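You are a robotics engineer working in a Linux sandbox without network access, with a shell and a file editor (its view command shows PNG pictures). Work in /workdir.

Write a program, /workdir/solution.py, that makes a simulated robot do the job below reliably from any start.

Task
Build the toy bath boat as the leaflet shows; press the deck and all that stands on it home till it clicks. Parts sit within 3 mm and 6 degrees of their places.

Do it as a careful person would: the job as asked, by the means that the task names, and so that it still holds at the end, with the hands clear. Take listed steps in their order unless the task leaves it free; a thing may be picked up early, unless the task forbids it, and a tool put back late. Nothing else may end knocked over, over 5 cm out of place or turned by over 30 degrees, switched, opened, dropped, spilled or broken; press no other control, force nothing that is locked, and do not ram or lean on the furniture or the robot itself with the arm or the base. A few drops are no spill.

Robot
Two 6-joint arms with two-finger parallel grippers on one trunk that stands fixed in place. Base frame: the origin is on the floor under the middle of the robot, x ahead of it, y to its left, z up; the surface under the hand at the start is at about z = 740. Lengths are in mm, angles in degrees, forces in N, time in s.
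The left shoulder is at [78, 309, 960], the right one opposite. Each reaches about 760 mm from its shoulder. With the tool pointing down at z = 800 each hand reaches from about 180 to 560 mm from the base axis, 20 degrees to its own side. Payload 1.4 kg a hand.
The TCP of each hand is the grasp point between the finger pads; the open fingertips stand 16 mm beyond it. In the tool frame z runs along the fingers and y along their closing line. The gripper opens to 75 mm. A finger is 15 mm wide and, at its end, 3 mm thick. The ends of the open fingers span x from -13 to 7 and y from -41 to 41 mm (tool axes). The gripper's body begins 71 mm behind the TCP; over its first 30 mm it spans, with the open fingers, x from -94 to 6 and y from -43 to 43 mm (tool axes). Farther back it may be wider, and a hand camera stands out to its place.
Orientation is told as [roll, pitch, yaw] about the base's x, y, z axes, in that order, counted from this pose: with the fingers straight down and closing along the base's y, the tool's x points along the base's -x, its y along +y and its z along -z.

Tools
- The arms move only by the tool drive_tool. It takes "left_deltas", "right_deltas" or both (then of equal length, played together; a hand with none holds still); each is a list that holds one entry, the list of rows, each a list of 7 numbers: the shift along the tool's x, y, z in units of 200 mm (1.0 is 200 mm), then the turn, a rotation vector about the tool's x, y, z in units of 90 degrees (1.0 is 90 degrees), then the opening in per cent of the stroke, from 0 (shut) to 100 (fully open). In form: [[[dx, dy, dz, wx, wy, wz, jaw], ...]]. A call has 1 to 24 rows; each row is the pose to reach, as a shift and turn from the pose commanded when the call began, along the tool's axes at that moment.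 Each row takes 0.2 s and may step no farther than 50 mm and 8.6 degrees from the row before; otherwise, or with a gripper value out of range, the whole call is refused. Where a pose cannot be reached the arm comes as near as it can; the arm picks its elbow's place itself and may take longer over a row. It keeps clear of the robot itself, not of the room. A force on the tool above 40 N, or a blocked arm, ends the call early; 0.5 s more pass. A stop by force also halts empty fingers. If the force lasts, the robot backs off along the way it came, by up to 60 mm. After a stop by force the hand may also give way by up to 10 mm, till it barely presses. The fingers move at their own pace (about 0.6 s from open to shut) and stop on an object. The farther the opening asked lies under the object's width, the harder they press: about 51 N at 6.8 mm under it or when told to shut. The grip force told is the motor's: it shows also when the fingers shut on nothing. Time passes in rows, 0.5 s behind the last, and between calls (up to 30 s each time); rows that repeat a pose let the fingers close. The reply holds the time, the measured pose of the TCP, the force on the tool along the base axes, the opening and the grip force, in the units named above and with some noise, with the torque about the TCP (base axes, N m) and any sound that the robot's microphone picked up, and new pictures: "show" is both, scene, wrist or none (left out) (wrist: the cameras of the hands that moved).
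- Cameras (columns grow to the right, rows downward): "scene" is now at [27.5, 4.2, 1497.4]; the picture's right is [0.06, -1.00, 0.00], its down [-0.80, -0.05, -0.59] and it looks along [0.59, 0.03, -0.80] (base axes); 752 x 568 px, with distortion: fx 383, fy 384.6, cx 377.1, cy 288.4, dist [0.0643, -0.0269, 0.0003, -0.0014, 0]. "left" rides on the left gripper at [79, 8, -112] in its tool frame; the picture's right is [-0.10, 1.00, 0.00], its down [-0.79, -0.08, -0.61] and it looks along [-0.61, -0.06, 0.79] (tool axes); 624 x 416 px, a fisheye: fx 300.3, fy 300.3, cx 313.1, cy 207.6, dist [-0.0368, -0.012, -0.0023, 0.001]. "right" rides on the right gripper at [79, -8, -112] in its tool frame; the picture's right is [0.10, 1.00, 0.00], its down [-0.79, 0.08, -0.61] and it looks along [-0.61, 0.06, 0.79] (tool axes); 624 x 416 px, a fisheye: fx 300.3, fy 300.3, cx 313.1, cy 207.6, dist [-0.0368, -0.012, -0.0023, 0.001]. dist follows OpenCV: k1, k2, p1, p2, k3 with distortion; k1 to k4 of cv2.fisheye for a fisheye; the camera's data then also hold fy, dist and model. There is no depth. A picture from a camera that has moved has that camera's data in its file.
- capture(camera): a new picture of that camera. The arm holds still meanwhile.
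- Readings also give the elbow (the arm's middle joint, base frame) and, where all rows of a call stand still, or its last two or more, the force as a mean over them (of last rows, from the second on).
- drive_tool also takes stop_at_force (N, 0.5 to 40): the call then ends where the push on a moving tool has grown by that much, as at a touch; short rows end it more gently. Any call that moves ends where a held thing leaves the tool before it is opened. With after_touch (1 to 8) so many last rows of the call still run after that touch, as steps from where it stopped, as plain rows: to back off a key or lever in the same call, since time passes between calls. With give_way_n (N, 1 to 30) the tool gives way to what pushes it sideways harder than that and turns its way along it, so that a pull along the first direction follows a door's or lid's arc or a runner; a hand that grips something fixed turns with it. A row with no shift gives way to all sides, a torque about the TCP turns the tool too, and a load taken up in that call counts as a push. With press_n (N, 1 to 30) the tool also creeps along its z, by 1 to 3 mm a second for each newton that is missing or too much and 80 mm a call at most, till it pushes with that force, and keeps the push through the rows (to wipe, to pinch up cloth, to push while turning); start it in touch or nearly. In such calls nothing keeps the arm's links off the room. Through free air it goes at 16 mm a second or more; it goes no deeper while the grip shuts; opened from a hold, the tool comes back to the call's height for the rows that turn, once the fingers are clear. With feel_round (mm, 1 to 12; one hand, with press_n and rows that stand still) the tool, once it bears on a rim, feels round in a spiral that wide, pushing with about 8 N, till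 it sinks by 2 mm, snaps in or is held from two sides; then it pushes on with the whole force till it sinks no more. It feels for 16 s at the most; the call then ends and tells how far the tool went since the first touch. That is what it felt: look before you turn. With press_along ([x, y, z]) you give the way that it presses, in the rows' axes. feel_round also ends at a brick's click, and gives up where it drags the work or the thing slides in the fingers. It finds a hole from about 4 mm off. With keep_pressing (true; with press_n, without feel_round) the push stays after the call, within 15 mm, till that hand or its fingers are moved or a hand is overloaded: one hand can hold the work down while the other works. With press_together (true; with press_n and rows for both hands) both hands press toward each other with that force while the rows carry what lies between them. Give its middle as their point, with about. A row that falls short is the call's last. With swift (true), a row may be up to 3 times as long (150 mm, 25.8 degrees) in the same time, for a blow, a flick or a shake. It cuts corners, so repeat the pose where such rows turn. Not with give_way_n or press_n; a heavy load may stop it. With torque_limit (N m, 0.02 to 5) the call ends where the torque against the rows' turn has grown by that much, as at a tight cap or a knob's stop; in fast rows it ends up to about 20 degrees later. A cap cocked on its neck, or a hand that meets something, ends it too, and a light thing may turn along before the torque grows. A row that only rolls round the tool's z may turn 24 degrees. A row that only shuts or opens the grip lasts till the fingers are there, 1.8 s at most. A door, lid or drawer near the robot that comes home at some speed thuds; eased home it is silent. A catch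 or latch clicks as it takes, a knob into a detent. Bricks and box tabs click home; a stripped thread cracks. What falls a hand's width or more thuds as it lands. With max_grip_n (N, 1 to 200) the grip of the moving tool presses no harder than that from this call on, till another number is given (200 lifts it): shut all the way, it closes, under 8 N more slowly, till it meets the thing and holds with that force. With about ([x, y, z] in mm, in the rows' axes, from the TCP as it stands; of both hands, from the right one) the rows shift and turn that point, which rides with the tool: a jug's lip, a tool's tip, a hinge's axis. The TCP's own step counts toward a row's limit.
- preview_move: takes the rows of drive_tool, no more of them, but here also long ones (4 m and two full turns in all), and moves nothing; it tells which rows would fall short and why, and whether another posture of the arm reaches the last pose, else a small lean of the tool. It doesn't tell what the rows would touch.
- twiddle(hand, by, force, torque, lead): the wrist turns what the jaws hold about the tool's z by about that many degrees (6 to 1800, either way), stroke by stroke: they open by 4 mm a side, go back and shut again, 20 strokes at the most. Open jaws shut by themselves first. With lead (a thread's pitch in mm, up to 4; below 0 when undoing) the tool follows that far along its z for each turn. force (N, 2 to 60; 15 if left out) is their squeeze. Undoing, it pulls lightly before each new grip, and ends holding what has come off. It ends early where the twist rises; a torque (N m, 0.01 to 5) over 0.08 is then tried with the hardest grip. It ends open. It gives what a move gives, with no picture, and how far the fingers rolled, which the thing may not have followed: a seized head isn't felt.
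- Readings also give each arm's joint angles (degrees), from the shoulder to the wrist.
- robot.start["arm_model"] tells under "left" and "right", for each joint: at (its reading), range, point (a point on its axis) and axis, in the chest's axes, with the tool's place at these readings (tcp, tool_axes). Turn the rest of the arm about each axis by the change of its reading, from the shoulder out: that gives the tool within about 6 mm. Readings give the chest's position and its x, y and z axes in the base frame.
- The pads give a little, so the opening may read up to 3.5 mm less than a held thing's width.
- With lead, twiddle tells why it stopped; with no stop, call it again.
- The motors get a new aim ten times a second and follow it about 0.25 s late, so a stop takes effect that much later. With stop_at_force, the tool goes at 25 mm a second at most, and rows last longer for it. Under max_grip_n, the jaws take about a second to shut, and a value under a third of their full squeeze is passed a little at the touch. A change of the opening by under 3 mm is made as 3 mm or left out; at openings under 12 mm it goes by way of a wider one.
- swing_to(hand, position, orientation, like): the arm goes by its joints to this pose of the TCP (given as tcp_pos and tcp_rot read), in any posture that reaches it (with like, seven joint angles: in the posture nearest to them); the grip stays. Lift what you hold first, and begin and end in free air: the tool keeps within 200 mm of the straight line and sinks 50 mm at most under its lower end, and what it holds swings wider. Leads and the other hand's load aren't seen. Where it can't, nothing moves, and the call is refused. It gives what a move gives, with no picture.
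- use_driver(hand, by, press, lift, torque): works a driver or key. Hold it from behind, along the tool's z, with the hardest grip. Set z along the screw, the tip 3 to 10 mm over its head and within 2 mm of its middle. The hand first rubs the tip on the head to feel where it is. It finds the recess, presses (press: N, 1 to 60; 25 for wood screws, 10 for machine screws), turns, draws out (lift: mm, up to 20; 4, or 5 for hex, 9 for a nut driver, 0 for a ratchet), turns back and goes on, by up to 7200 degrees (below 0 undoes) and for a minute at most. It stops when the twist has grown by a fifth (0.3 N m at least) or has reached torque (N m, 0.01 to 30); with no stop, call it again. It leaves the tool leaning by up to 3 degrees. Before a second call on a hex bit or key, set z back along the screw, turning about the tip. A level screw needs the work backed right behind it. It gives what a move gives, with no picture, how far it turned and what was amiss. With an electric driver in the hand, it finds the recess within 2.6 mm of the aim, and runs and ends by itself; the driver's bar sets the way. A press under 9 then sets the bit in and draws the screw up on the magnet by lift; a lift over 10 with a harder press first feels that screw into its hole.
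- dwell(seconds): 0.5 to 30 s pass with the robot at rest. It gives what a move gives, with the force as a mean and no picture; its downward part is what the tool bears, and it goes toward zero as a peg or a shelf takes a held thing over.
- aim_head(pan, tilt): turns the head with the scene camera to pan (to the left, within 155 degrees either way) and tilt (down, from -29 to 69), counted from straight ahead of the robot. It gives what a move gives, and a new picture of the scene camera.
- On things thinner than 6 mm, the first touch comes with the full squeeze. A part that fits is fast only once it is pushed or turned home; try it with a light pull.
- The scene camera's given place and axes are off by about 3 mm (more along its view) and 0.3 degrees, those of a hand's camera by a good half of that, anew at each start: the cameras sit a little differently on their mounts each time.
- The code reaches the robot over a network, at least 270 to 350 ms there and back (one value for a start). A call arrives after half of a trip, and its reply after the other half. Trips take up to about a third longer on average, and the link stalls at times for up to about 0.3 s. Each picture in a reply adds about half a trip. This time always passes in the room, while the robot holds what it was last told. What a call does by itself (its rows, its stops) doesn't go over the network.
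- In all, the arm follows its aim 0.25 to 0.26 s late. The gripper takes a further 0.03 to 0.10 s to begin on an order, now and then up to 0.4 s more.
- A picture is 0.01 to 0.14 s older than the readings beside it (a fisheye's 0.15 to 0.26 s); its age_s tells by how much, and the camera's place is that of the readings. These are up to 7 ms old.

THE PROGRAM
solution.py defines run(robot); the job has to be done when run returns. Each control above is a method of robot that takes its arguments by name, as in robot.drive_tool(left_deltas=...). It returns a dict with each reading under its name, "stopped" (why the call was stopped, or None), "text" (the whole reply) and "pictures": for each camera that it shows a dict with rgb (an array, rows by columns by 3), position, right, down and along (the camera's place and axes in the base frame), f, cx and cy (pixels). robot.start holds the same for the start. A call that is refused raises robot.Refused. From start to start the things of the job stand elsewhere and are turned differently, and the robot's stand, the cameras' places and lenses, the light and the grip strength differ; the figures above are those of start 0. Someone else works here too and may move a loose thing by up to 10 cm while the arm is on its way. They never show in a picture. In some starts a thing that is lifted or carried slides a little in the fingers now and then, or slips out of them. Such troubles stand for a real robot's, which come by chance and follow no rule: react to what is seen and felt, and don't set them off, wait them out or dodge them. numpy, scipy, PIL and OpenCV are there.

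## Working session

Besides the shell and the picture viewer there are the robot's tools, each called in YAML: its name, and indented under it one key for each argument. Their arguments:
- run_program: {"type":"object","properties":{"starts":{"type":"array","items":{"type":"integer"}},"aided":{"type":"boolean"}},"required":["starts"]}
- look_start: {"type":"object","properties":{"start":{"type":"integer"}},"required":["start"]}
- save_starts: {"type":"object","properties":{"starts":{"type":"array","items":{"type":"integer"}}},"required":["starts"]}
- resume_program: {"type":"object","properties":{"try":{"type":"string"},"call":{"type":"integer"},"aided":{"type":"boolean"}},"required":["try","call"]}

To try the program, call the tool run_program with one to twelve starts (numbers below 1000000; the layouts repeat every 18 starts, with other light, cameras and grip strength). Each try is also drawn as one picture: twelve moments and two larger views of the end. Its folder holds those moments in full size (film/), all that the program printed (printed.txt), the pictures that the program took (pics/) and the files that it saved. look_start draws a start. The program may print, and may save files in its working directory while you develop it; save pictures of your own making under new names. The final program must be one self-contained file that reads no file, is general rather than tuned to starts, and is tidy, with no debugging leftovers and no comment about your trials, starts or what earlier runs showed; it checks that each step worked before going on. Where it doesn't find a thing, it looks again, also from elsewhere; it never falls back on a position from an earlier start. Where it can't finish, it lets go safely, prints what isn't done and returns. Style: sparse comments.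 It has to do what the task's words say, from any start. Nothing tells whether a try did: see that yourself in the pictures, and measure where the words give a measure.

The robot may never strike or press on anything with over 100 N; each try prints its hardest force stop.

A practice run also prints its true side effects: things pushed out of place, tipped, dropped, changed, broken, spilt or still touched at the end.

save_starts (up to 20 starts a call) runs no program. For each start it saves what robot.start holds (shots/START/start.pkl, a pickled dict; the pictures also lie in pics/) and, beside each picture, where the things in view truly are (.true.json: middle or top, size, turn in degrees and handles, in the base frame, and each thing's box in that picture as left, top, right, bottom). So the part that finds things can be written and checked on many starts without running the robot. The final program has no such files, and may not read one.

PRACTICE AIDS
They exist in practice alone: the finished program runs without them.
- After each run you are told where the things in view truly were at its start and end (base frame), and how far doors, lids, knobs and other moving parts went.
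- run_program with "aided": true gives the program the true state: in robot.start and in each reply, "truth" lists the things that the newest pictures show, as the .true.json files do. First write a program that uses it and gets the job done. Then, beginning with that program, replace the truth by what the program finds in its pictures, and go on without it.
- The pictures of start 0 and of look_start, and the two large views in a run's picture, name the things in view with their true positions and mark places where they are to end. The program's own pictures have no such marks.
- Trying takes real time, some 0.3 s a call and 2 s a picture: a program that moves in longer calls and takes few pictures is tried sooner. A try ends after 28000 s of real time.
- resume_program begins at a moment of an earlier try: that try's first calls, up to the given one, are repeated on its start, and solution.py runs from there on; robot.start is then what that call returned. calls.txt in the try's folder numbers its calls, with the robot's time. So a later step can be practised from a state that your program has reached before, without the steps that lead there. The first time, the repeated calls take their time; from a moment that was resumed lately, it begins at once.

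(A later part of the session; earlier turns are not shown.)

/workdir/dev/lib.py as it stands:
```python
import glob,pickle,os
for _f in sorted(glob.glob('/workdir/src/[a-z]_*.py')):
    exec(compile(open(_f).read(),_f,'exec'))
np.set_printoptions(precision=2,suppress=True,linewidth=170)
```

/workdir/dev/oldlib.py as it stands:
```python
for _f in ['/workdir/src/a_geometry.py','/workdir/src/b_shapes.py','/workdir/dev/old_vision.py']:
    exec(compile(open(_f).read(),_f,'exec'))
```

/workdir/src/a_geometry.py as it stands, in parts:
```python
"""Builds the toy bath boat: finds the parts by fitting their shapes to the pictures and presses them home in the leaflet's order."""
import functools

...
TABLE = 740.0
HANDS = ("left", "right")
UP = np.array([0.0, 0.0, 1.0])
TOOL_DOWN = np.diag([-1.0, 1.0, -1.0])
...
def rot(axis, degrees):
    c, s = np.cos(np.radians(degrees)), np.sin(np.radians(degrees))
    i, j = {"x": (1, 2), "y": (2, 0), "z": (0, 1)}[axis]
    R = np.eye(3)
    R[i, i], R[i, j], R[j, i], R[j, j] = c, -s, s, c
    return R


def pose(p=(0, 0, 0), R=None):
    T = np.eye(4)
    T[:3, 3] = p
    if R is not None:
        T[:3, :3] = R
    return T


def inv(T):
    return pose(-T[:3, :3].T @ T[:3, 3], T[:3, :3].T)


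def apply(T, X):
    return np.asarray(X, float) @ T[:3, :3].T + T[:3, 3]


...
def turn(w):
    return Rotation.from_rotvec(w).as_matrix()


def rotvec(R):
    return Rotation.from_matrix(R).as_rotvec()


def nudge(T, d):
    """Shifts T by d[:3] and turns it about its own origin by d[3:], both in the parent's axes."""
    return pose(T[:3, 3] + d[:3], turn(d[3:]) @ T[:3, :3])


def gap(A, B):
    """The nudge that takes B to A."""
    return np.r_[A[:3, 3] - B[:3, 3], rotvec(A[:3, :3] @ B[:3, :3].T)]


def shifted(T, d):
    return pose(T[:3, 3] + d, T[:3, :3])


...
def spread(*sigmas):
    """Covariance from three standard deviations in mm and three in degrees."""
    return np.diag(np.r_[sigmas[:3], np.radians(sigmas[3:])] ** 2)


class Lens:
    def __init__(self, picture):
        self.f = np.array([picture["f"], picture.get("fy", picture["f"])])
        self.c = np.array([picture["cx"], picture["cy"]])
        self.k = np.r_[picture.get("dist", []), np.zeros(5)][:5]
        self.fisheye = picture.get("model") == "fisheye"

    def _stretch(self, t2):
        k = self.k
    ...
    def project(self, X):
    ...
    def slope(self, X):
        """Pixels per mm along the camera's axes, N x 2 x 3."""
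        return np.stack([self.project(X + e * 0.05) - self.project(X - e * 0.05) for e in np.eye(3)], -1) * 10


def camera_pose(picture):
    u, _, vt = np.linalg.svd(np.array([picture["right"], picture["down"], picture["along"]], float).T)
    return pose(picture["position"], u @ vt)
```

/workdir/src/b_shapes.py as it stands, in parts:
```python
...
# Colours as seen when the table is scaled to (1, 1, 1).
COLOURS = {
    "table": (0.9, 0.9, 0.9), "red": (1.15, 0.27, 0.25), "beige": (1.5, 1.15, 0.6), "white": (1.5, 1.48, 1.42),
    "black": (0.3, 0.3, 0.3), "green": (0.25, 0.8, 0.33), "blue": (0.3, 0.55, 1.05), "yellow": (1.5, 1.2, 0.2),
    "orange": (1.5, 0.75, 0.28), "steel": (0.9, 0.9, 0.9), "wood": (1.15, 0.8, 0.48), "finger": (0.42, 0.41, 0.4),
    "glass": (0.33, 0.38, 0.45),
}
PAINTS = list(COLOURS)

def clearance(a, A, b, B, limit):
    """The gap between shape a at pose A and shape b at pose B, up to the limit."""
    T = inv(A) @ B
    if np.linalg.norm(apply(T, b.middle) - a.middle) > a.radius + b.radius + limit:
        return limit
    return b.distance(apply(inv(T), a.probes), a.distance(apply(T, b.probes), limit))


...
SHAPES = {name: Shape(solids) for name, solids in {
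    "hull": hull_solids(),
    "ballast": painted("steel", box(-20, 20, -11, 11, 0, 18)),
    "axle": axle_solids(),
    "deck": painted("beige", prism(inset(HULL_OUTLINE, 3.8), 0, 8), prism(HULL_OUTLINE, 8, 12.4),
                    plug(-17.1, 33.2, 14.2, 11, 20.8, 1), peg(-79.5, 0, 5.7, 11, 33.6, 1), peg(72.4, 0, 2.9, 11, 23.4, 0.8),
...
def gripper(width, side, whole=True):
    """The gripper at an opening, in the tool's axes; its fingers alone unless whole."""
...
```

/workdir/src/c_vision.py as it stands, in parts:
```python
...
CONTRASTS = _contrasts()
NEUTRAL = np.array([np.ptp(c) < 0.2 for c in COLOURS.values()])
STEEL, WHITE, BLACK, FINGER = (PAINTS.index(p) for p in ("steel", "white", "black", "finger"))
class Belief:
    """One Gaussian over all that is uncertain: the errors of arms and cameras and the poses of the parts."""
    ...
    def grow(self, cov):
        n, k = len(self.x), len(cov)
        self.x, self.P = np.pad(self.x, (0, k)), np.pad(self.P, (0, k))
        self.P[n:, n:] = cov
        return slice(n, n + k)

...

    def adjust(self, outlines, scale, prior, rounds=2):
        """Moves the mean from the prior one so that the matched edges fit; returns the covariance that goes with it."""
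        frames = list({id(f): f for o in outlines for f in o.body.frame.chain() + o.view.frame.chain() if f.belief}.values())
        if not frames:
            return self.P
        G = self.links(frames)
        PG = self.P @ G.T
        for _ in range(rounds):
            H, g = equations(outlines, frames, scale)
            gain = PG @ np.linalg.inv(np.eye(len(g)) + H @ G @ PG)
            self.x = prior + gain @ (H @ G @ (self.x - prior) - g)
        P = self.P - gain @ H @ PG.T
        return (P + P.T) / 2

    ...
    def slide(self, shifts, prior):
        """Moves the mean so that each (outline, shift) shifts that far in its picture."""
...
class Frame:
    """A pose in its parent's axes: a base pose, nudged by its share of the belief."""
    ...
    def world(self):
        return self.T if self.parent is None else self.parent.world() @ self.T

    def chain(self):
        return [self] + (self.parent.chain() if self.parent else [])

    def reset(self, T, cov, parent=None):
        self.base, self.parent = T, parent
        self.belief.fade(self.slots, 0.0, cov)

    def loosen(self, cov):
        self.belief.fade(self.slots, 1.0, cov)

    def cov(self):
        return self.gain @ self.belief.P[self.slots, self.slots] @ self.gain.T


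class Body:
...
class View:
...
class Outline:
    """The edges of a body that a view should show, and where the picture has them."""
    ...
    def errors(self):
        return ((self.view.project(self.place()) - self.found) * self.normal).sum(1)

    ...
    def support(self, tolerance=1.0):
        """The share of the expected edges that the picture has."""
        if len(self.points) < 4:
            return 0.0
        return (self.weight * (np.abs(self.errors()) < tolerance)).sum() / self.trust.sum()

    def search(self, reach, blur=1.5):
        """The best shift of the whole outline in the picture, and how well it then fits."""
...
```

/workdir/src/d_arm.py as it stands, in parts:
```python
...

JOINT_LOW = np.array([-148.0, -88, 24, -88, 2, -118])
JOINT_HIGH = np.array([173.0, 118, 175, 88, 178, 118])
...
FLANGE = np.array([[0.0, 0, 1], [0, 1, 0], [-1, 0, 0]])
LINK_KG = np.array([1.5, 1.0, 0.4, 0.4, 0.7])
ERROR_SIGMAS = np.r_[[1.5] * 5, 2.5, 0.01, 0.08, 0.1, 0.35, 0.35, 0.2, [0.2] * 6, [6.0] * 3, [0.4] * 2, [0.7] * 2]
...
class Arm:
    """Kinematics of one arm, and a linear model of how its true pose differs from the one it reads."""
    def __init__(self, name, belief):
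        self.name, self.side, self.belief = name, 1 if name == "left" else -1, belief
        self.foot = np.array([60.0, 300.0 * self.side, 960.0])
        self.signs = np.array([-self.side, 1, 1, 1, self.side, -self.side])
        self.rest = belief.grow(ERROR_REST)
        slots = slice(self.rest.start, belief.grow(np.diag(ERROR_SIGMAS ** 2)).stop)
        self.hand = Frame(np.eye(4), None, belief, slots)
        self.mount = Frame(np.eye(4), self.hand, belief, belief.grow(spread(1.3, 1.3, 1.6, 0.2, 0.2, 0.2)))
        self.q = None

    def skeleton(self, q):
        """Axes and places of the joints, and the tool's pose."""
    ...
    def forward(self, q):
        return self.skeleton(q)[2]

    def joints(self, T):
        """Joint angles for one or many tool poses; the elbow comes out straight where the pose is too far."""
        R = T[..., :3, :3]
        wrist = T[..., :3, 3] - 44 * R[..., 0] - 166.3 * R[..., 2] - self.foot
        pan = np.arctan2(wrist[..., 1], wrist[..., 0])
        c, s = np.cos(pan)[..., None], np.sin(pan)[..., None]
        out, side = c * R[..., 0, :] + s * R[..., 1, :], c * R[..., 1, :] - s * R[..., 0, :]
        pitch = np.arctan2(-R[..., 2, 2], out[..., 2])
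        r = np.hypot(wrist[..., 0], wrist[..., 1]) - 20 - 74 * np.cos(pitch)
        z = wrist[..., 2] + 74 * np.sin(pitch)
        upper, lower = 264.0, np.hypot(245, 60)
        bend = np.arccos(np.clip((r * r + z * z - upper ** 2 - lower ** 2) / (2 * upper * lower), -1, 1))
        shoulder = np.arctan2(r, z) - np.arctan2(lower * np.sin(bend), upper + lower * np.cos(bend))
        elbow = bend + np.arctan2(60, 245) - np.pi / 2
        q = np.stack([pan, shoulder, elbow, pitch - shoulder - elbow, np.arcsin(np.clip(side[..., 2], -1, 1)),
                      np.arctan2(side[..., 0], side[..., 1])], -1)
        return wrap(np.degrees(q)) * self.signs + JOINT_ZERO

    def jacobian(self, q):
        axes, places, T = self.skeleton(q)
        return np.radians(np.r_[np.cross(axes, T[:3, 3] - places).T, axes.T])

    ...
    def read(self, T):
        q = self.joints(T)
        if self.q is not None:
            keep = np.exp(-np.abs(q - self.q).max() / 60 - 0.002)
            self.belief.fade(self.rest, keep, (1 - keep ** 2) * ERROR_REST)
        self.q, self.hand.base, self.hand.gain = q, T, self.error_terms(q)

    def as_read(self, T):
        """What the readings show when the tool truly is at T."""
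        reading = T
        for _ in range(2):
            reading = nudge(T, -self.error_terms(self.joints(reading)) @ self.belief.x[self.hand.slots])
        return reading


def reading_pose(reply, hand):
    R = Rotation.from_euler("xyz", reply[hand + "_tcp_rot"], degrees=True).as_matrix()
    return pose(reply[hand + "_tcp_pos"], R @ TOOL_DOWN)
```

```bash
cd /workdir
python - <<'E'
s=open('src/b_shapes.py').read()
a=s.index('COLOURS = {'); b=s.index('PAINTS =')
s=s[:a]+'''COLOURS = {
    "table": (0.93, 0.93, 0.93), "red": (1.0, 0.32, 0.29), "beige": (1.25, 0.98, 0.58), "white": (1.42, 1.4, 1.37),
    "black": (0.36, 0.36, 0.34), "green": (0.31, 0.7, 0.38), "blue": (0.38, 0.6, 0.98), "yellow": (1.45, 1.18, 0.38),
    "orange": (1.25, 0.68, 0.35), "steel": (0.92, 0.92, 0.9), "wood": (1.1, 0.82, 0.55), "finger": (0.44, 0.43, 0.42),
    "glass": (0.3, 0.37, 0.5),
}
'''+s[b:]
open('src/b_shapes.py','w').write(s)

s=open('src/c_vision.py').read()
s=s.replace("NEUTRAL = np.array([np.ptp(c) < 0.2 for c in COLOURS.values()])","NEUTRAL = np.array([np.ptp(c) < 0.1 for c in COLOURS.values()])")
s=s.replace('''    def adjust(self, outlines''','''    def effect(self, frame, point):
        """How the belief shifts and turns, in the base's axes, a point that rides with a frame."""
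        G = np.zeros((6, len(self.x)))
        for link in frame.chain():
            if link.belief:
                R = link.parent.world()[:3, :3] if link.parent else np.eye(3)
                G[:, link.slots] += lever(point - link.world()[:3, 3]) @ np.kron(np.eye(2), R) @ link.gain
        return G

    def tie(self, frame, T, cov):
        """Takes in that a frame lies at T in the base frame, within cov."""
        G = self.effect(frame, T[:3, 3])
        gain = self.P @ G.T @ np.linalg.inv(G @ self.P @ G.T + cov)
        self.x, self.P = self.x + gain @ gap(T, frame.world()), self.P - gain @ G @ self.P

    def doubt(self, view, body):
        """By how many pixels a body may lie off its expected place in a view (one standard deviation)."""
        middle, eye = apply(body.frame.world(), body.shape.middle), view.frame.world()
        G = view.lens.slope(apply(inv(eye), middle)) @ eye[:3, :3].T @ (self.effect(body.frame, middle) - self.effect(view.frame, middle))[:3]
        return np.sqrt(np.linalg.eigvalsh(G @ self.P @ G.T)[-1])

    def adjust(self, outlines''')
open('src/c_vision.py','w').write(s)

s=open('src/a_geometry.py').read()
s=s.replace('''class Lens:''','''def lever(r):
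    """Takes a small shift and turn of one point of a body to those of the point r from it."""
    A = np.eye(6)
    A[:3, 3:] = np.cross(np.eye(3), r).T
    return A


def between(A, B, mm, degrees):
    """Poses in even steps from A (left out) to B."""
    d = gap(B, A)
    n = int(np.ceil(max(np.linalg.norm(d[:3]) / mm, np.degrees(np.linalg.norm(d[3:])) / degrees, 1e-6)))
    return [nudge(A, d * (k + 1) / n) for k in range(n)]


class Lens:''')
open('src/a_geometry.py','w').write(s)

s=open('src/d_arm.py').read()
s=s.replace("LINK_KG =","STIFFNESS = np.radians([80.0, 80, 80, 10, 10, 10]) * 1000\nLINK_KG =")
s=s.replace("spread(1.3, 1.3, 1.6, 0.2, 0.2, 0.2)","spread(1.5, 1.0, 1.6, 0.15, 0.15, 0.15)")
s=s.replace('''        self.q = None

''','''        self.q = self.aim = self.width = self.force = self.load = None
        self.jaw, self.squeeze, self.parked = OPEN, FIRM, False

''',1)
s=s.replace("JOINT_LOW =","OPEN, FIRM = 75.0, 200.0\nJOINT_LOW =",1)
s=s.replace('''    def joints(self, T):
        """Joint angles for one or many tool poses; the elbow comes out straight where the pose is too far."""''','''    def joints(self, T, least_elbow=14.0):
        """Joint angles for one or many tool poses; the elbow comes out at its least where the pose is too far."""''')
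s=s.replace('''        shoulder = np.arctan2(r, z)''','''        bend = np.maximum(bend, np.radians(least_elbow) - np.arctan2(60, 245))
        shoulder = np.arctan2(r, z)''')
s=s.replace('''    def jacobian(self, q):''','''    def nearest(self, T):
        """Joint angles within the limits that come near a pose."""
        return np.clip(self.joints(T, JOINT_LOW[2] + 1), JOINT_LOW + 1, JOINT_HIGH - 1)

    def strain(self, T):
        """What poses cost for lying near the joints' limits or close to the robot; infinite beyond them."""
        q = self.joints(T)
        room = np.minimum(q - JOINT_LOW, JOINT_HIGH - q)
        cost = (np.maximum(1 - room / [30, 20, 35, 20, 30, 25], 0) ** 2 * 3).sum(-1)
        wrist = T[..., :3, 3] - 44 * T[..., :3, 0] - 166 * T[..., :3, 2]
        cramped = (np.linalg.norm((wrist - self.foot)[..., :2], axis=-1) < 150) | (wrist[..., 0] < 130)
        return np.where((room.min(-1) > 1) & ~cramped, cost, np.inf)

    def pushing(self, T, force):
        """The pose to command so that the tool, held up at T, pushes with this force."""
        q = self.joints(T)
        return self.forward(q + np.degrees(self.jacobian(q)[:3].T @ force) / STIFFNESS)

    def shape(self, width=None):
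        return gripper(round(2 * (self.width if width is None else width)) / 2, self.side)

    def jacobian(self, q):''')
open('src/d_arm.py','w').write(s)
E
cat > src/e_parts.py <<'E'


# ---------------------------------------------------------------- the parts and their places

X_AXIS, Y_AXIS = np.eye(3)[:2]
DEEP, SHORT = (0.0, 0.0, 5.5), (0.4, 0.0, 10.5)
# Points on the pads that may meet a hold, with what they cost.
PAD_POINTS = ((DEEP, 0.0), (SHORT, 0.4), ((3.2, 0.0, 12.0), 1.2), ((-3.5, 0.0, 11.5), 1.2), ((0.4, 0.0, 13.0), 2.5))

# A hold: its middle, the line the jaws close along (None round the part's z), its width and what it costs.
Hold = collections.namedtuple("Hold", "middle axis width cost")
# A kind of part: how many turns about z look alike (0: all), its pad point for fitting, and its holds, that for fitting first.
Kind = collections.namedtuple("Kind", "symmetry pad holds")
KINDS = {
    "hull": Kind(1, DEEP, [Hold((x, 0, 30), Y_AXIS, 58, abs(x) / 60) for x in (0, -40, 32, -80)] + [Hold((-100.8, 0, 33), X_AXIS, 3, 3)]),
    "ballast": Kind(2, SHORT, [Hold((0, 0, 13.5), Y_AXIS, 22, 0), Hold((0, 0, 11), X_AXIS, 40, 0.3)]),
    "axle": Kind(2, SHORT, [Hold((0, y, 0), X_AXIS, 5, 0) for y in (8, -8, 0)] + [Hold((0, y, 12), Y_AXIS, 14, 2) for y in (38, -38)]),
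    "deck": Kind(1, SHORT, [Hold((-12, 0, 18.8), Y_AXIS, 28.4, 0), Hold((-10, 0, 10), Y_AXIS, 58, 0.2), Hold((-79.5, 0, 28), None, 11.4, 3)]),
    "bollard": Kind(0, DEEP, [Hold((0, 0, 13), None, 15, 0)]),
    "ring": Kind(0, SHORT, [Hold((0, 0, 6.6), None, 32, 0)]),
    "cabin": Kind(1, DEEP, [Hold((0, 0, 22), Y_AXIS, 40, 0), Hold((-28.2, 0, 33), None, 9.8, 4)]),
    "stack": Kind(0, DEEP, [Hold((0, 0, 35), None, 18, 0.5), Hold((0, 0, 24), None, 18, 0)]),
    "wheelhouse": Kind(1, DEEP, [Hold((0, 0, 19), Y_AXIS, 36, 0), Hold((0, 0, 17), X_AXIS, 26, 0)]),
    "roof": Kind(2, SHORT, [Hold((0, 0, 6.6), Y_AXIS, 44, 0), Hold((0, 0, 6.6), X_AXIS, 30, 0), Hold((0, 0, 16), None, 5.6, 3)]),
    "beacon": Kind(0, SHORT, [Hold((0, 0, 7), None, 15, 0)]),
    "mast": Kind(0, DEEP, [Hold((0, 0, 52), None, 9.4, 0)]),
    "pennant": Kind(1, DEEP, [Hold((0, 0, 14), None, 12, 0)]),
}

# A step of the leaflet: the part, the step it stands on, its place there, the height at which it first meets that, whether it clicks.
Step = collections.namedtuple("Step", "kind on place entry clicks")
STEPS = {
    "ballast": Step("ballast", "hull", (28.2, 0, 3), 6.6, False),
    "axle": Step("axle", "hull", (-14.1, 0, 28.6), 13.9, False),
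    "deck": Step("deck", "hull", (0, 0, 32), 8, True),
    "port bollard": Step("bollard", "deck", (42.2, 16.1, 12.4), 7, True),
    "starboard bollard": Step("bollard", "deck", (42.2, -16.1, 12.4), 7, True),
    "lower ring": Step("ring", "deck", (-79.5, 0, 12.4), 21.2, True),
    "upper ring": Step("ring", "deck", (-79.5, 0, 21.4), 12.2, True),
    "cabin": Step("cabin", "deck", (-17.1, 0, 12.4), 8.4, True),
    "aft stack": Step("stack", "cabin", (-28.2, 0, 27.9), 8.2, True),
    "fore stack": Step("stack", "cabin", (-4.1, 0, 27.9), 8.2, True),
    "wheelhouse": Step("wheelhouse", "cabin", (24.2, 0, 27.9), 7.9, True),
    "roof": Step("roof", "wheelhouse", (0, 0, 25.5), 6.5, True),
    "beacon": Step("beacon", "roof", (0, 0, 10.4), 8.6, True),
    "mast": Step("mast", "deck", (72.4, 0, 12.4), 11, True),
    "pennant": Step("pennant", "mast", (0, 0, 80.2), 9.8, True),
}

# A grasp: the tool's pose in the part's axes, and the hold it uses.
Grasp = collections.namedtuple("Grasp", "T hold pad cost")


def grasp(hold, closing, approach, pad, cost=0.0):
    R = np.c_[np.cross(closing, approach), closing, approach]
    return Grasp(pose(hold.middle - R @ pad, R), hold, pad, cost + hold.cost)


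def likenesses(kind):
    n = KINDS[kind].symmetry or 24
    return [pose(R=rot("z", 360 * k / n)) for k in range(n)]


@functools.lru_cache(maxsize=None)
def fitting_grasps(kind):
    """Grasps from straight above with the jaws across the boat (along it for the axle), in the axes of the part's place."""
    _, pad, holds = KINDS[kind]
    if kind == "axle":
        return [grasp(hold, s * X_AXIS, -UP, pad) for hold, s in zip(holds, (-1, 1))]
    return [grasp(holds[0], s * Y_AXIS, -UP, pad) for s in (1, -1)]


@functools.lru_cache(maxsize=None)
def all_grasps(kind):
    grasps = []
    for hold in KINDS[kind].holds:
        lines = [rot("z", a) @ X_AXIS for a in range(0, 360, 10)] if hold.axis is None else [hold.axis, -hold.axis]
        for closing in lines:
            for a in np.radians(np.arange(0, 360, 5)):
                approach = turn(closing * a) @ -UP
                grasps += [grasp(hold, closing, approach, pad, cost) for pad, cost in PAD_POINTS]
    return grasps, np.array([g.T for g in grasps]), np.array([g.cost for g in grasps])


def resting(shape, R, xy):
    """The pose in which a shape so turned lies on the table with its middle over xy."""
    return pose(np.r_[xy[:2] - (R @ shape.middle)[:2], TABLE - (shape.extremes @ R[2]).min()], R)


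def on_table(mm, degrees):
    return spread(mm, mm, 0.1, 0.1, 0.1, degrees)


class Part(Body):
    """A thing of the job; its state is lost, loose, held or fitted."""

    def __init__(self, kind, belief):
        super().__init__(SHAPES[kind], Frame(np.eye(4), None, belief, belief.grow(on_table(1, 1))))
        self.kind, self.state, self.support, self.grasp = kind, "lost", None, None

    @property
    def T(self):
        return self.frame.world()

    @property
    def middle(self):
        return apply(self.T, self.shape.middle)

    @property
    def upright(self):
        return self.T[2, 2] > 0.95 or self.kind == "axle" and abs(self.T[2, 1]) < 0.2

    def lay(self, T, mm, degrees):
        A = lever(-T[:3, :3] @ self.shape.middle)
        self.frame.reset(T, A @ on_table(mm, degrees) @ A.T)
        self.state = "loose"
E
sed -i 's/^import functools$/import collections\nimport functools/' src/a_geometry.py
cat > src/f_rig.py <<'E'


# ---------------------------------------------------------------- moving and looking

class Setback(Exception):
    """Something did not go as planned; the job takes stock and tries again."""


class Rig:
    def __init__(self, robot):
        self.robot, self.belief = robot, Belief()
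        self.arms = [Arm(name, self.belief) for name in HANDS]
        self.head = Frame(np.eye(4), Frame(np.eye(4)), self.belief, self.belief.grow(spread(2, 2, 3.5, 0.3, 0.3, 0.3)))
        self.parts = [Part(kind, self.belief) for kind in ["hull"] + [step.kind for step in STEPS.values()] + ["board"]]
        self.hull, self.board = self.parts[0], self.parts[-1]
        self.clicks = 0
        self.note(robot.start)
        for arm in self.arms:
            arm.aim = arm.hand.base
            arm.mount.base = inv(arm.aim) @ camera_pose(robot.start["pictures"][arm.name])

    @property
    def known(self):
        return [part for part in self.parts if part.state != "lost"]

    def note(self, reply):
        for arm in self.arms:
            arm.read(reading_pose(reply, arm.name))
            arm.width, arm.force = reply[arm.name + "_grip_width"], np.array(reply[arm.name + "_ft_force"])
        self.clicks += "click" in reply.get("text", "")

    def drive(self, arm, aims, mm=40.0, degrees=7.0):
        """Plays commanded poses, in steps of at most that size."""
        path = [arm.aim]
        for aim in aims:
            path += between(path[-1], aim, mm, degrees)
        for first in range(1, len(path), 24):
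            steps = [inv(arm.aim) @ T for T in path[first:first + 24]]
            rows = [np.r_[T[:3, 3] / 200, np.degrees(rotvec(T[:3, :3])) / 90, arm.jaw / OPEN * 100].tolist() for T in steps]
            reply = self.robot.drive_tool(**{arm.name + "_deltas": [rows]}, max_grip_n=arm.squeeze, show="none")
            self.note(reply)
            arm.aim, arm.parked = arm.aim @ steps[-1], False
            if reply["stopped"] or "out of reach" in reply["text"]:
                arm.aim = arm.hand.base
                raise Setback(f"the {arm.name} arm stopped: {reply['stopped'] or 'out of reach'}")

    def set_jaws(self, arm, width, squeeze=None):
        arm.jaw, arm.squeeze = min(width, OPEN), squeeze or arm.squeeze
        for _ in range(3):
            before = arm.width
            self.drive(arm, [arm.aim] * 3)
            if abs(arm.width - before) < 0.4 or abs(arm.width - arm.jaw) < 1.5:
                break

    def aim_for(self, arm, T):
        return arm.forward(arm.nearest(arm.as_read(T)))

    def glide(self, arm, T, mm=15.0):
        """A short straight move to a true pose."""
        self.drive(arm, [self.aim_for(arm, step) for step in between(arm.hand.T, T, mm, 5)], mm + 10)

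    def settle(self, arm, T, tolerance=0.7, span=25.0, height=1.5, tries=8):
        """Corrects for the joints' friction until the tool, and what lies within span of it, is at T."""
        target = self.aim_for(arm, T)
        for k in range(tries + 1):
            error = gap(target, arm.hand.base)
            miss = max(np.linalg.norm(error[:2]), abs(error[2]) * tolerance / height, np.linalg.norm(error[3:]) * span)
            if miss < tolerance * (1 + 0.08 * k) or k == tries:
                return miss
            lead = gap(arm.aim, target)
            lead = np.clip(lead + 0.6 * error, -LEAD, LEAD) if k or (np.abs(lead) < LEAD).all() else np.zeros(6)
            self.drive(arm, [arm.forward(arm.nearest(nudge(target, lead)))])

    def room(self, arm, T, limit, width=None, load=None, without=()):
        """The gap, up to the limit, between the hand at T with its load (shape, pose in the hand) and the parts."""
        movers = [(arm.shape(width), T)] + ([(load[0], T @ load[1])] if load else [])
        for part in self.known:
            if part.state != "held" and part not in without:
                for shape, place in movers:
                    limit = clearance(shape, place, part.shape, part.T, limit)
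        return limit

    def raised(self, arm, T, height, load):
        points = arm.shape().extremes if load is None else np.r_[arm.shape().extremes, apply(load[1], load[0].extremes)]
        for _ in range(2):
            T = arm.forward(arm.nearest(shifted(T, UP * max(0.0, TABLE + height - apply(T, points)[:, 2].min()))))
        return T

    def travel(self, arm, goal):
        """Goes up, across by the joints and down, as low as the parts allow."""
        load = (arm.load.shape, arm.load.frame.T) if arm.load else None
        routes = []
        for height in (45, 80, 125, 175, 210):
            top = [self.raised(arm, T, height, load) for T in (arm.hand.T, goal)]
            qa, qb = arm.nearest(top[0]), arm.nearest(top[1])
            n = int(np.ceil(np.abs((qb - qa) * [1.6, 1.4, 1, 1, 1, 1]).max() / 6 + 1e-6))
            over = [self.raised(arm, arm.forward(qa + (qb - qa) * k / n), height, load) for k in range(n + 1)]
            up, down = between(arm.hand.T, over[0], 25, 5), between(over[-1], goal, 25, 5)
            room = min(min(self.room(arm, T, 18, load=load) for T in over), min(self.room(arm, T, 2, load=load) for T in up + down) + 16)
            routes.append((room, up + over[1:] + down))
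            if room >= 18:
                break
        self.drive(arm, [self.aim_for(arm, T) for T in max(routes, key=lambda route: route[0])[1]], 48, 7.4)

    def park(self, arm):
        if not arm.parked:
            self.travel(arm, pose((200, 520 * arm.side, 985), rot("z", 58 * arm.side) @ TOOL_DOWN))
            arm.parked = True

    def view(self, arm=None):
        """A new picture from an arm's camera, or from the head's."""
        camera = arm.name if arm else "scene"
        picture = self.robot.capture(camera=camera)["pictures"][camera]
        if arm:
            arm.read(camera_pose(picture) @ inv(arm.mount.base))
        else:
            self.head.parent.base = camera_pose(picture)
        return View(picture, arm.mount if arm else self.head, [Body(a.shape(), a.hand) for a in self.arms])

    def calibrate_mount(self, arm):
        """Finds the camera's place on the hand from the outline of the open fingers."""
        view = self.view(arm)
        view.blockers = []
        _, self.belief.P = self.belief.fit([(view, Body(gripper(round(arm.width, 1), arm.side, False), arm.hand))], reaches=(10, 6, 4, 2, 2))

    def look(self, arm=None, view=None):
        """Fits the known parts to a picture; each one's support then tells whether it was where expected (None: not in sight)."""
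        view, belief, bodies = view or self.view(arm), self.belief, self.known
        prior, eye = belief.x.copy(), view.frame.world()[:3, 3]
        for part in bodies:
            part.support = None
        outlines = [Outline(view, part, bodies) for part in bodies if arm is None or np.linalg.norm(part.middle - eye) < 600]
        outlines = [outline for outline in outlines if outline.trust.sum() >= 5]
        shifts = []
        for outline in outlines:
            reach = min(3 * belief.doubt(view, outline.body) + 3, 45)
            shift, score = outline.search(reach, 2.0 if reach > 12 else 1.0)
            if score > 0.4:
                shifts.append((outline, shift))
            outline.body.support = 0.0
        if shifts:
            belief.slide(shifts, prior)
        seen = [outline.body for outline in outlines]
        for reaches in ((5, 3) if arm else (2.5, 2), (2,)):
            if seen:
                outlines, P = belief.fit([(view, part) for part in seen], bodies, reaches, prior)
                for outline in outlines:
                    outline.body.support = outline.support()
                seen = [part for part in seen if part.support > 0.35]
        if seen:
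            belief.P = P
        else:
            belief.x = prior
        view.outlines = outlines
        return view


LEAD = np.r_[9.0, 9.0, 12.0, np.radians([1.5, 1.5, 1.5])]
E
cat > src/g_plan.py <<'E'


# ---------------------------------------------------------------- planning

# A move of one part: the arm, its grasp, how far the jaws open at either end, and where the part goes.
Move = collections.namedtuple("Move", "arm grasp opening release goal")
HOVER = 35.0
SPOTS = np.array([(x, y) for x in range(270, 500, 40) for y in range(-460, 461, 40)], float)


class Planner:
    def __init__(self, rig):
        self.rig = rig

    def lowest(self, arm, T, width):
        """How high over the table the hand's lowest point is at one or many poses; its body counts as lower than its fingertips."""
        points = arm.shape(width).extremes
        return (T[..., 2, :3] @ points.T + T[..., 2, 3:] - np.where(points[:, 2] < -20, 5.0, 0.0)).min(-1) - TABLE

    def opening(self, arm, part, place, g, wide=(12.0, 7.0)):
        """How far the jaws can be open round a part lying at place, on the way down and up; None if there is no room."""
        T = place @ g.T
        way = [shifted(T, UP * up) for up in (0, 10, 22, HOVER)]
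        if not np.isfinite(arm.strain(arm.as_read(T))) or not np.isfinite(arm.strain(arm.as_read(way[2]))):
            return None
        for extra in wide:
            width = min(g.hold.width + extra, OPEN)
            if (self.lowest(arm, T, width) > 0.2
                    and all(clearance(arm.shape(width), step, part.shape, place, 1.0) > 0.3 for step in way)
                    and all(self.rig.room(arm, step, 2.0, width, without=self.carried(part)) > 0.9 for step in way)):
                return width
        return None

    def carried(self, part):
        return [other for other in self.rig.parts if part.frame in other.frame.chain()]

    def fitting(self, part, seat):
        """The move that takes an upright part straight to its place on the boat, or None."""
        options = []
        for arm in self.rig.arms:
            for g in fitting_grasps(part.kind):
                there = arm.strain(seat @ g.T)
                for alike in likenesses(part.kind):
                    options.append((there + arm.strain(part.T @ alike @ g.T), arm, g, alike))
        for cost, arm, g, alike in sorted(options, key=lambda option: option[0]):
            if not np.isfinite(cost):
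                return None
            turned = g._replace(T=alike @ g.T)
            opening = self.opening(arm, part, part.T, turned)
            release = opening and self.opening(arm, part, seat, g, (8.0, 5.0))
            if release:
                return Move(arm, turned, opening, release, seat @ inv(alike))
        return None

    def fitting_strain(self, kind, places, seat):
        """For many upright places of a part, what its best grasp for the boat would cost there."""
        best = np.full(len(places), np.inf)
        for arm in self.rig.arms:
            for g in fitting_grasps(kind):
                there = arm.strain(seat @ g.T)
                for alike in likenesses(kind)[::1 if KINDS[kind].symmetry else 3] if np.isfinite(there) else ():
                    best = np.minimum(best, there + arm.strain(places @ (alike @ g.T)))
        return best

    def free_spots(self, part, keep_off=()):
        """Spots of the table where a part has room, with what each costs."""
        taken = [apply(other.T, other.shape.probes[::5])[:, :2] for other in self.rig.known if other not in self.carried(part)]
        taken = np.concatenate(taken + list(keep_off))
        room = np.linalg.norm(SPOTS[:, None] - taken, axis=2).min(1) - part.shape.radius
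        good = room > min(25, np.sort(room)[-8])
        return SPOTS[good], np.maximum(0, 1 - room[good] / 90) * 2

    def places(self, part, R, keep_off=()):
        """Resting poses at the free spots, turned every way about the vertical, and what they cost."""
        spots, costs = self.free_spots(part, keep_off)
        order = np.argsort(costs + np.linalg.norm(spots - part.middle[:2], axis=1) / 400)[:45]
        turns = [resting(part.shape, rot("z", a) @ R, np.zeros(2)) for a in range(0, 360, 15)]
        places = np.array([shifted(T, np.r_[spot, 0]) for spot in spots[order] for T in turns])
        return places, np.repeat((costs + np.linalg.norm(spots - part.middle[:2], axis=1) / 400)[order], len(turns))

    def transfer(self, part, places, costs):
        """The cheapest move that takes a part to one of these resting poses, or None."""
        places, costs = places[np.isfinite(costs)], costs[np.isfinite(costs)]
        if not len(places):
            return None
        grasps, Ts, grasp_costs = all_grasps(part.kind)
        options = []
        for arm in self.rig.arms:
            here = part.T @ Ts
            cost = grasp_costs + self.slant(here) + arm.strain(here)
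            cost[(self.lowest(arm, here, 14) < -1) | (self.lowest(arm, places[0] @ Ts, 14) < -1)] = np.inf
            cost += self.slant(places[0] @ Ts)
            options += [(cost[k], arm, grasps[k]) for k in np.flatnonzero(np.isfinite(cost))]
        best, tested = (np.inf, None), 0
        for cost, arm, g in sorted(options, key=lambda option: option[0]):
            if cost + costs.min() >= best[0] or tested > 60 and best[1]:
                break
            if self.lowest(arm, part.T @ g.T, g.hold.width + 7) < 0.2 or self.lowest(arm, places[0] @ g.T, g.hold.width + 7) < 0.2:
                continue
            total = cost + costs + arm.strain(places @ g.T)
            opening = total.min() < best[0] and self.opening(arm, part, part.T, g)
            tested += 1
            for k in np.argsort(total)[:6] if opening else ():
                release = total[k] < best[0] and self.fits(part, places[k]) and self.opening(arm, part, places[k], g)
                if release:
                    best = total[k], Move(arm, g, opening, release, places[k])
        return best[1]

    def fits(self, part, place):
        others = [other for other in self.rig.known if other not in self.carried(part)]
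        return all(clearance(part.shape, place, other.shape, other.T, 12) >= 12 for other in others)

    @staticmethod
    def slant(T):
        """What tool poses cost for leaning, above all sideways."""
        return 2 * (1 + T[..., 2, 2]) + 12 * T[..., 2, 1] ** 2
E
cat > src/h_job.py <<'E'


# ---------------------------------------------------------------- the job

SITE = (345.0, 0.0)
SEATED = spread(0.25, 0.25, 0.2, 0.3, 0.3, 0.5)


class Job:
    def __init__(self, robot):
        self.rig = Rig(robot)
        self.planner = Planner(self.rig)
        self.fitted = {"hull": self.rig.hull}

    def seat(self, name):
        step = STEPS[name]
        return self.fitted[step.on].T @ pose(step.place)

    def pick(self, part, move):
        rig, arm, g = self.rig, move.arm, move.grasp
        for other in rig.arms:
            if other is not arm:
                rig.park(other)
        arm.jaw = max(move.opening, 50)
        rig.travel(arm, shifted(part.T @ g.T, UP * HOVER))
        part.frame.loosen(on_table(1.0, 1.5))
        rig.look(arm)
        if not part.support or part.support < 0.4:
            part.state = "lost"
            raise Setback(f"the {part.kind} is not where it was")
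        arm.jaw = move.opening
        rig.glide(arm, shifted(part.T @ g.T, UP * 18))
        rig.settle(arm, shifted(part.T @ g.T, UP * 18), 1.5, tries=2)
        rig.look(arm)
        rig.glide(arm, shifted(part.T @ g.T, UP * 1.5), 6)
        rig.settle(arm, part.T @ g.T, 0.8, height=0.8)
        before = part.T
        rig.set_jaws(arm, 0.0, FIRM)
        if not -5 < arm.width - g.hold.width < 2:
            raise Setback(f"the jaws missed the {part.kind}")
        inside = inv(g.T)
        A = lever(inside[:3, 3] - g.pad)
        part.frame.reset(inside, A @ spread(2, 0.3, 2, 0.7, 2.5, 0.7) @ A.T, arm.hand)
        part.state, part.grasp, arm.load = "held", g, part
        rig.belief.tie(part.frame, before, spread(2.5, 2.5, 0.3, 0.6, 0.6, 6))
        rig.look(arm)
        rig.glide(arm, shifted(arm.hand.T, UP * HOVER), 8)

    def tool_for(self, part, goal):
        return goal @ inv(part.frame.T)

    def let_go(self, arm, opening):
        self.rig.set_jaws(arm, opening)
        arm.load = None

    def put(self, part, move):
        rig, arm = self.rig, move.arm
        rig.travel(arm, self.tool_for(part, shifted(move.goal, UP * 25)))
        rig.look(arm)
        rig.glide(arm, self.tool_for(part, shifted(move.goal, UP * 4)), 6)
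        rig.settle(arm, self.tool_for(part, shifted(move.goal, UP * 2.5)), 1.5, part.shape.radius, tries=4)
        self.lower(arm, self.tool_for(part, shifted(move.goal, -UP * 2)), 2.0)
        self.let_go(arm, move.release)
        part.lay(resting(part.shape, move.goal[:3, :3], part.middle), 1.5, 3)
        rig.glide(arm, shifted(arm.hand.T, UP * HOVER), 8)
        rig.look(arm)

    def lower(self, arm, T, stride):
        """Goes straight down toward T until it is there or something holds the tool up; returns the height left."""
        rig, target, stalls = self.rig, arm.as_read(T), 0
        for _ in range(30):
            error = gap(target, arm.hand.base)
            if -error[2] < 0.3 or stalls >= 3:
                break
            step = np.r_[0.5 * error[:2], -min(stride, 0.8 - error[2]), 0.3 * error[3:]]
            height = arm.hand.base[2, 3]
            rig.drive(arm, [nudge(arm.aim, step)])
            stalls = stalls + 1 if height - arm.hand.base[2, 3] < 0.25 * -step[2] else 0
        return arm.hand.base[2, 3] - target[2, 3]

    def press(self, arm, force):
        self.rig.drive(arm, [arm.pushing(arm.hand.base, -UP * force)] * 2, 6, 2)

    def fit(self, name, part, move):
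        rig, arm, step = self.rig, move.arm, STEPS[name]
        alike = inv(self.seat(name)) @ move.goal

        def tool(height):
            return self.tool_for(part, shifted(self.seat(name) @ alike, UP * height))

        rig.travel(arm, tool(step.entry + 20))
        rig.hull.frame.loosen(on_table(0.5, 0.3))
        rig.look(arm)
        rig.glide(arm, tool(step.entry + 5), 6)
        rig.settle(arm, tool(step.entry + 4), 1.0, tries=3)
        rig.look(arm)
        rig.settle(arm, tool(step.entry + 2.5), 0.5, max(25, part.shape.radius / 2), 1.0, 10)
        clicks = rig.clicks
        left = self.lower(arm, tool(-1), 2.0) - 1
        for force in (6, 12, 18, 24, 30) if step.clicks else ():
            self.press(arm, force)
            if rig.clicks > clicks:
                break
        self.press(arm, 1.0)
        self.let_go(arm, move.release)
        part.frame.reset(pose(step.place) @ alike, SEATED, self.fitted[step.on].frame)
        part.state, self.fitted[name] = "fitted", part
        rig.hull.frame.loosen(on_table(1.0, 1.0))
        rig.glide(arm, shifted(arm.hand.T, UP * HOVER), 8)
        rig.look(arm)

    def carry(self, part, move):
        self.pick(part, move)
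        self.put(part, move)

    def berth(self):
        """The strip of table that the boat and the fingers beside it need."""
        x, y = np.meshgrid(np.arange(-115, 116, 15), np.arange(-45, 46, 15))
        return np.c_[x.ravel(), y.ravel()] + SITE

    def stage(self, part, seat):
        planner = self.planner
        places, costs = planner.places(part, np.eye(3), [self.berth()])
        move = planner.transfer(part, places, costs + planner.fitting_strain(part.kind, places, seat))
        if not move:
            places, costs = planner.places(part, part.T[:3, :3], [self.berth()])
            reach = np.min([np.abs(np.linalg.norm(places[:, :2, 3] - arm.foot[:2], axis=1) - 340) for arm in self.rig.arms], 0)
            move = planner.transfer(part, places, costs + reach / 40)
        if not move:
            raise Setback(f"no way to take the {part.kind}")
        self.carry(part, move)

    def moor(self):
        rig, planner = self.rig, self.planner
        site = pose(SITE + (TABLE,), rot("z", 180))
        for part in rig.known:
            if part.kind not in ("hull", "board") and np.linalg.norm(self.berth()[:, None] - apply(part.T, part.shape.probes[::5])[:, :2], axis=2).min() < 20:
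                self.stage(part, site @ pose((0, 0, 60)))
        for _ in range(3):
            move = planner.transfer(rig.hull, site[None], np.zeros(1))
            if move:
                return self.carry(rig.hull, move)
            places, costs = planner.places(rig.hull, np.eye(3))
            self.carry(rig.hull, planner.transfer(rig.hull, places, costs + 2 + 2 * places[:, 0, 0]))

    def do(self, name):
        rig, planner = self.rig, self.planner
        for _ in range(4):
            parts = [part for part in rig.known if part.kind == STEPS[name].kind and part.state == "loose"]
            for part in parts:
                move = part.upright and planner.fitting(part, self.seat(name))
                if move:
                    self.pick(part, move)
                    return self.fit(name, part, move)
            self.stage(parts[0], self.seat(name))
E
cat > build.py <<'E'
import glob,sys
s=''.join(open(f).read() for f in sorted(glob.glob('/workdir/src/[a-z]_*.py')))
for a in sys.argv[1:]: s+='\n\n'+(open(f'/workdir/dev/{a}.py').read() if '=' not in a else a)
open('/workdir/solution.py','w').write(s); compile(s,'s','exec'); print(len(s.split('\n')),'lines')
E
grep -h "board" shots/*/pics/*scene.true.json | head -2 | cut -c1-100; python - <<'E'
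import json,glob
for f in glob.glob('/workdir/shots/*/pics/*.true.json'):
    for t in json.load(open(f)):
        if 'board' in t['name']: print(f,t)
E
```

```text
Traceback (most recent call last):
  File "<stdin>", line 4, in <module>
TypeError: string indices must be integers, not 'str'
```

```bash
cd /workdir && cat > dev/spy.py <<'E'
# development harness
import pickle,os,time
np.set_printoptions(precision=1,suppress=True,linewidth=190)
NAMES={'red boat hull':'hull','beige boat deck':'deck','white cabin':'cabin','blue wheelhouse':'wheelhouse','red roof':'roof','black bollard':'bollard','yellow smokestack':'stack','white mast':'mast','blue pennant':'pennant','orange life ring':'ring','green beacon':'beacon','steel ballast block':'ballast','green paddle axle':'axle'}
class Spy:
    def __init__(s,robot): s.r=robot; s.start=robot.start; s.Refused=robot.Refused; s.n=0; s.truth=[]; s.pic=None; s.t=0
    def __getattr__(s,k):
        def f(**kw):
            r=getattr(s.r,k)(**kw); s.n+=1; s.t=r.get('time_s',s.t)
            if r.get('pictures'): s.pic=list(r['pictures'].values())[0]; s.truth=r.get('truth',[])
            ex=[l for l in r.get('text','').split('\n') if l and not l.startswith(('time_s','left_','right_','chest','head','left joints','right joints')) and k!='capture']
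            if ex or r.get('stopped'): print(f'   !! call {s.n}',r.get('stopped'),ex)
            return r
        return f
def spy_overlay(view,rgb,outlines,sc=2):
    im=cv2.resize(rgb,None,fx=sc,fy=sc,interpolation=cv2.INTER_CUBIC)
    for o in outlines:
        for p,w,er,tr in zip((view.project(o.place())+.5)*sc-.5,o.weight,o.errors(),o.trust):
            cv2.circle(im,tuple(np.round(p*16).astype(int)),13,(0,255,0) if w>0.3*tr and abs(er)<0.8 else (255,255,0) if w>0.3*tr else (255,0,255),-1,cv2.LINE_AA,4)
    return im[::-1,::-1] if view.lens.fisheye else im
def spy_wrap(cls,name,after=None,before=None):
    f=getattr(cls,name)
    def g(self,*a,**k):
        if before: before(self,*a,**k)
        r=f(self,*a,**k)
        if after: after(self,r,*a,**k)
        return r
    setattr(cls,name,g)
def spy_look(rig,view,arm=None,*a,**k):
    s=rig.robot; os.makedirs('ov',exist_ok=True)
    cv2.imwrite(f'ov/{s.n:04d}.jpg',spy_overlay(view,s.pic['rgb'],getattr(view,'outlines',[]))[:,:,::-1],[1,88])
    txt=''
    if arm and arm.load:
        p=arm.load; txt=f' held {gap(p.frame.T,inv(p.grasp.T))*[1,1,1,57,57,57]} sd{np.sqrt(np.diag(p.frame.cov()))*[1,1,1,57,57,57]}'
        t=[t for t in s.truth if NAMES.get(t['name'])==p.kind]
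        if t: t=min(t,key=lambda t:np.linalg.norm(t['centre']-p.middle)); txt+=f" true-est {t['centre']-p.middle} tilt {t['tilt']}"
    print(f'  look {s.n} {arm.name if arm else "scene"}',' '.join(f'{p.kind[:4]}{"*" if p.state=="held" else ""}={p.support:.1f}' for p in rig.known if p.support is not None and (p.support<.6 or p.state=='held' or p.kind=='hull')),txt)
spy_wrap(Rig,'look',spy_look)
spy_wrap(Rig,'settle',lambda rig,r,*a,**k:print(f'  settle {rig.robot.n} miss {r:.1f}'))
def spy_state(job,arm):
    p=arm.load; name=getattr(job,'_name',None)
    return f"F{arm.force} lead{gap(arm.aim,arm.hand.base)[:3]} "+(f"at{gap(inv(job.seat(name))@p.T@inv(job._alike),np.eye(4))*[1,1,1,57,57,57]}" if name and p else '')
spy_wrap(Job,'lower',lambda job,r,arm,*a,**k:print(f'  lower {job.rig.robot.n} left {r:.1f}',spy_state(job,arm)))
spy_wrap(Job,'press',lambda job,r,arm,f,*a,**k:print(f'  press {job.rig.robot.n} {f}',spy_state(job,arm)))
def spy_pick(job,part,move):
    job._name=None; T=part.T@move.grasp.T
    print(f'PICK {part.kind} call {job.rig.robot.n} t={job.rig.robot.t} {move.arm.name} at{part.middle} z-axis{T[:3,2]} q{move.arm.joints(T)} pad{move.grasp.pad} open {move.opening} -> {move.goal[:3,3]} q{move.arm.joints(move.goal@move.grasp.T)}')
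spy_wrap(Job,'pick',lambda job,r,part,move:print(f'  width {move.arm.width}'),spy_pick)
def spy_fit(job,name,part,move): job._name=name; job._alike=inv(job.seat(name))@move.goal; print('FIT',name)
def spy_fitted(job,r,name,part,move):
    tr=job.rig.robot.truth; h=[t for t in tr if t['name']=='red boat hull']; t=[t for t in tr if NAMES.get(t['name'])==part.kind]
    if h and t:
        t=min(t,key=lambda t:np.linalg.norm(t['centre']-part.middle))
        print(f"  DONE {name} true-est {t['centre']-part.middle} z {t['foot_top_z']} tilt {t['tilt']} yaw {t['yaw']} hull {h[0]['centre']} {h[0]['yaw']} est {job.rig.hull.middle}")
spy_wrap(Job,'fit',spy_fitted,spy_fit)
def truth_pose(t):
    n=NAMES[t['name']]; shape=SHAPES[n]
    R=rot('z',t['yaw']) if t['tilt']==0 else rot('z',t['yaw']+180)@rot('y',-90) if n!='pennant' else rot('z',t['yaw'])@rot('x',90)@rot('z',10)
    T=resting(shape,R,np.array(t['centre']))
    if n=='mast': T[2,3]+=10
    return T
E
cat > dev/exp1.py <<'E'
def run(robot):
    spy=Spy(robot); job=Job(spy); rig=job.rig
    for arm in rig.arms: rig.calibrate_mount(arm); print(arm.mount.T[:3,3]-arm.mount.base[:3,3])
    for arm in rig.arms: rig.park(arm)
    spy.aim_head(pan=0,tilt=56); rig.view()
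    for t in spy.truth:
        if t['name'] in NAMES: next(p for p in rig.parts if p.kind==NAMES[t['name']] and p.state=='lost').lay(truth_pose(t),1.5,2)
    rig.look()
    for arm in rig.arms:
        rig.look(arm); rig.travel(arm,pose((330,250*arm.side,930),TOOL_DOWN)); rig.look(arm); rig.park(arm)
    job.moor()
    for name in STEPS:
        if name=='pennant': break
        try: job.do(name)
        except Setback as e: print('SETBACK',e); break
E
python build.py spy exp1 && cat > dev/fake.py <<'E'
import sys; sys.path.insert(0,'/workdir'); import pickle,json,time
from solution import *
class R: pass
def world(s):
    r=R(); r.start=pickle.load(open(f'/workdir/shots/{s}/start.pkl','rb')); r.Refused=Exception
    job=Job(Spy(r)); T={}
    for c in ('scene','left','right'):
        tr=json.load(open(f'/workdir/shots/{s}/pics/000_{c}.true.json'))
        for t in tr: T[(t['name'],tuple(t['centre']))]=t
    for t in T.values():
        if t['name'] in NAMES: next(p for p in job.rig.parts if p.kind==NAMES[t['name']] and p.state=='lost').lay(truth_pose(t),1.5,2)
    return job
if __name__=='__main__':
  for s in map(int,sys.argv[1:]):
    job=world(s); rig=job.rig; print('== start',s,[p.kind for p in rig.parts if p.state=='lost'])
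    def pick(part,move):
        if move is None: raise Setback('none for '+part.kind)
        spy_pick(job,part,move)
    job.pick=pick; job.put=lambda part,move:part.lay(move.goal,1,1)
    def fit(name,part,move): part.frame.reset(inv(job.fitted[STEPS[name].on].T)@move.goal,SEATED,job.fitted[STEPS[name].on].frame); part.state='fitted'; job.fitted[name]=part; print('   fit',name,move.release)
    job.fit=fit; t=time.time(); job.moor()
    for name in STEPS:
        try: job.do(name)
        except Setback as e: print('SETBACK',e); break
    print(time.time()-t)
E
cd dev && python fake.py 10
```

```text
1396 linesTraceback (most recent call last):
  File "/workdir/dev/fake.py", line 15, in <module>
    job=world(s); rig=job.rig; print('== start',s,[p.kind for p in rig.parts if p.state=='lost'])
  File "/workdir/dev/fake.py", line 9, in world
    for t in tr: T[(t['name'],tuple(t['centre']))]=t
                    ~^^^^^^^^
TypeError: string indices must be integers, not 'str'
```

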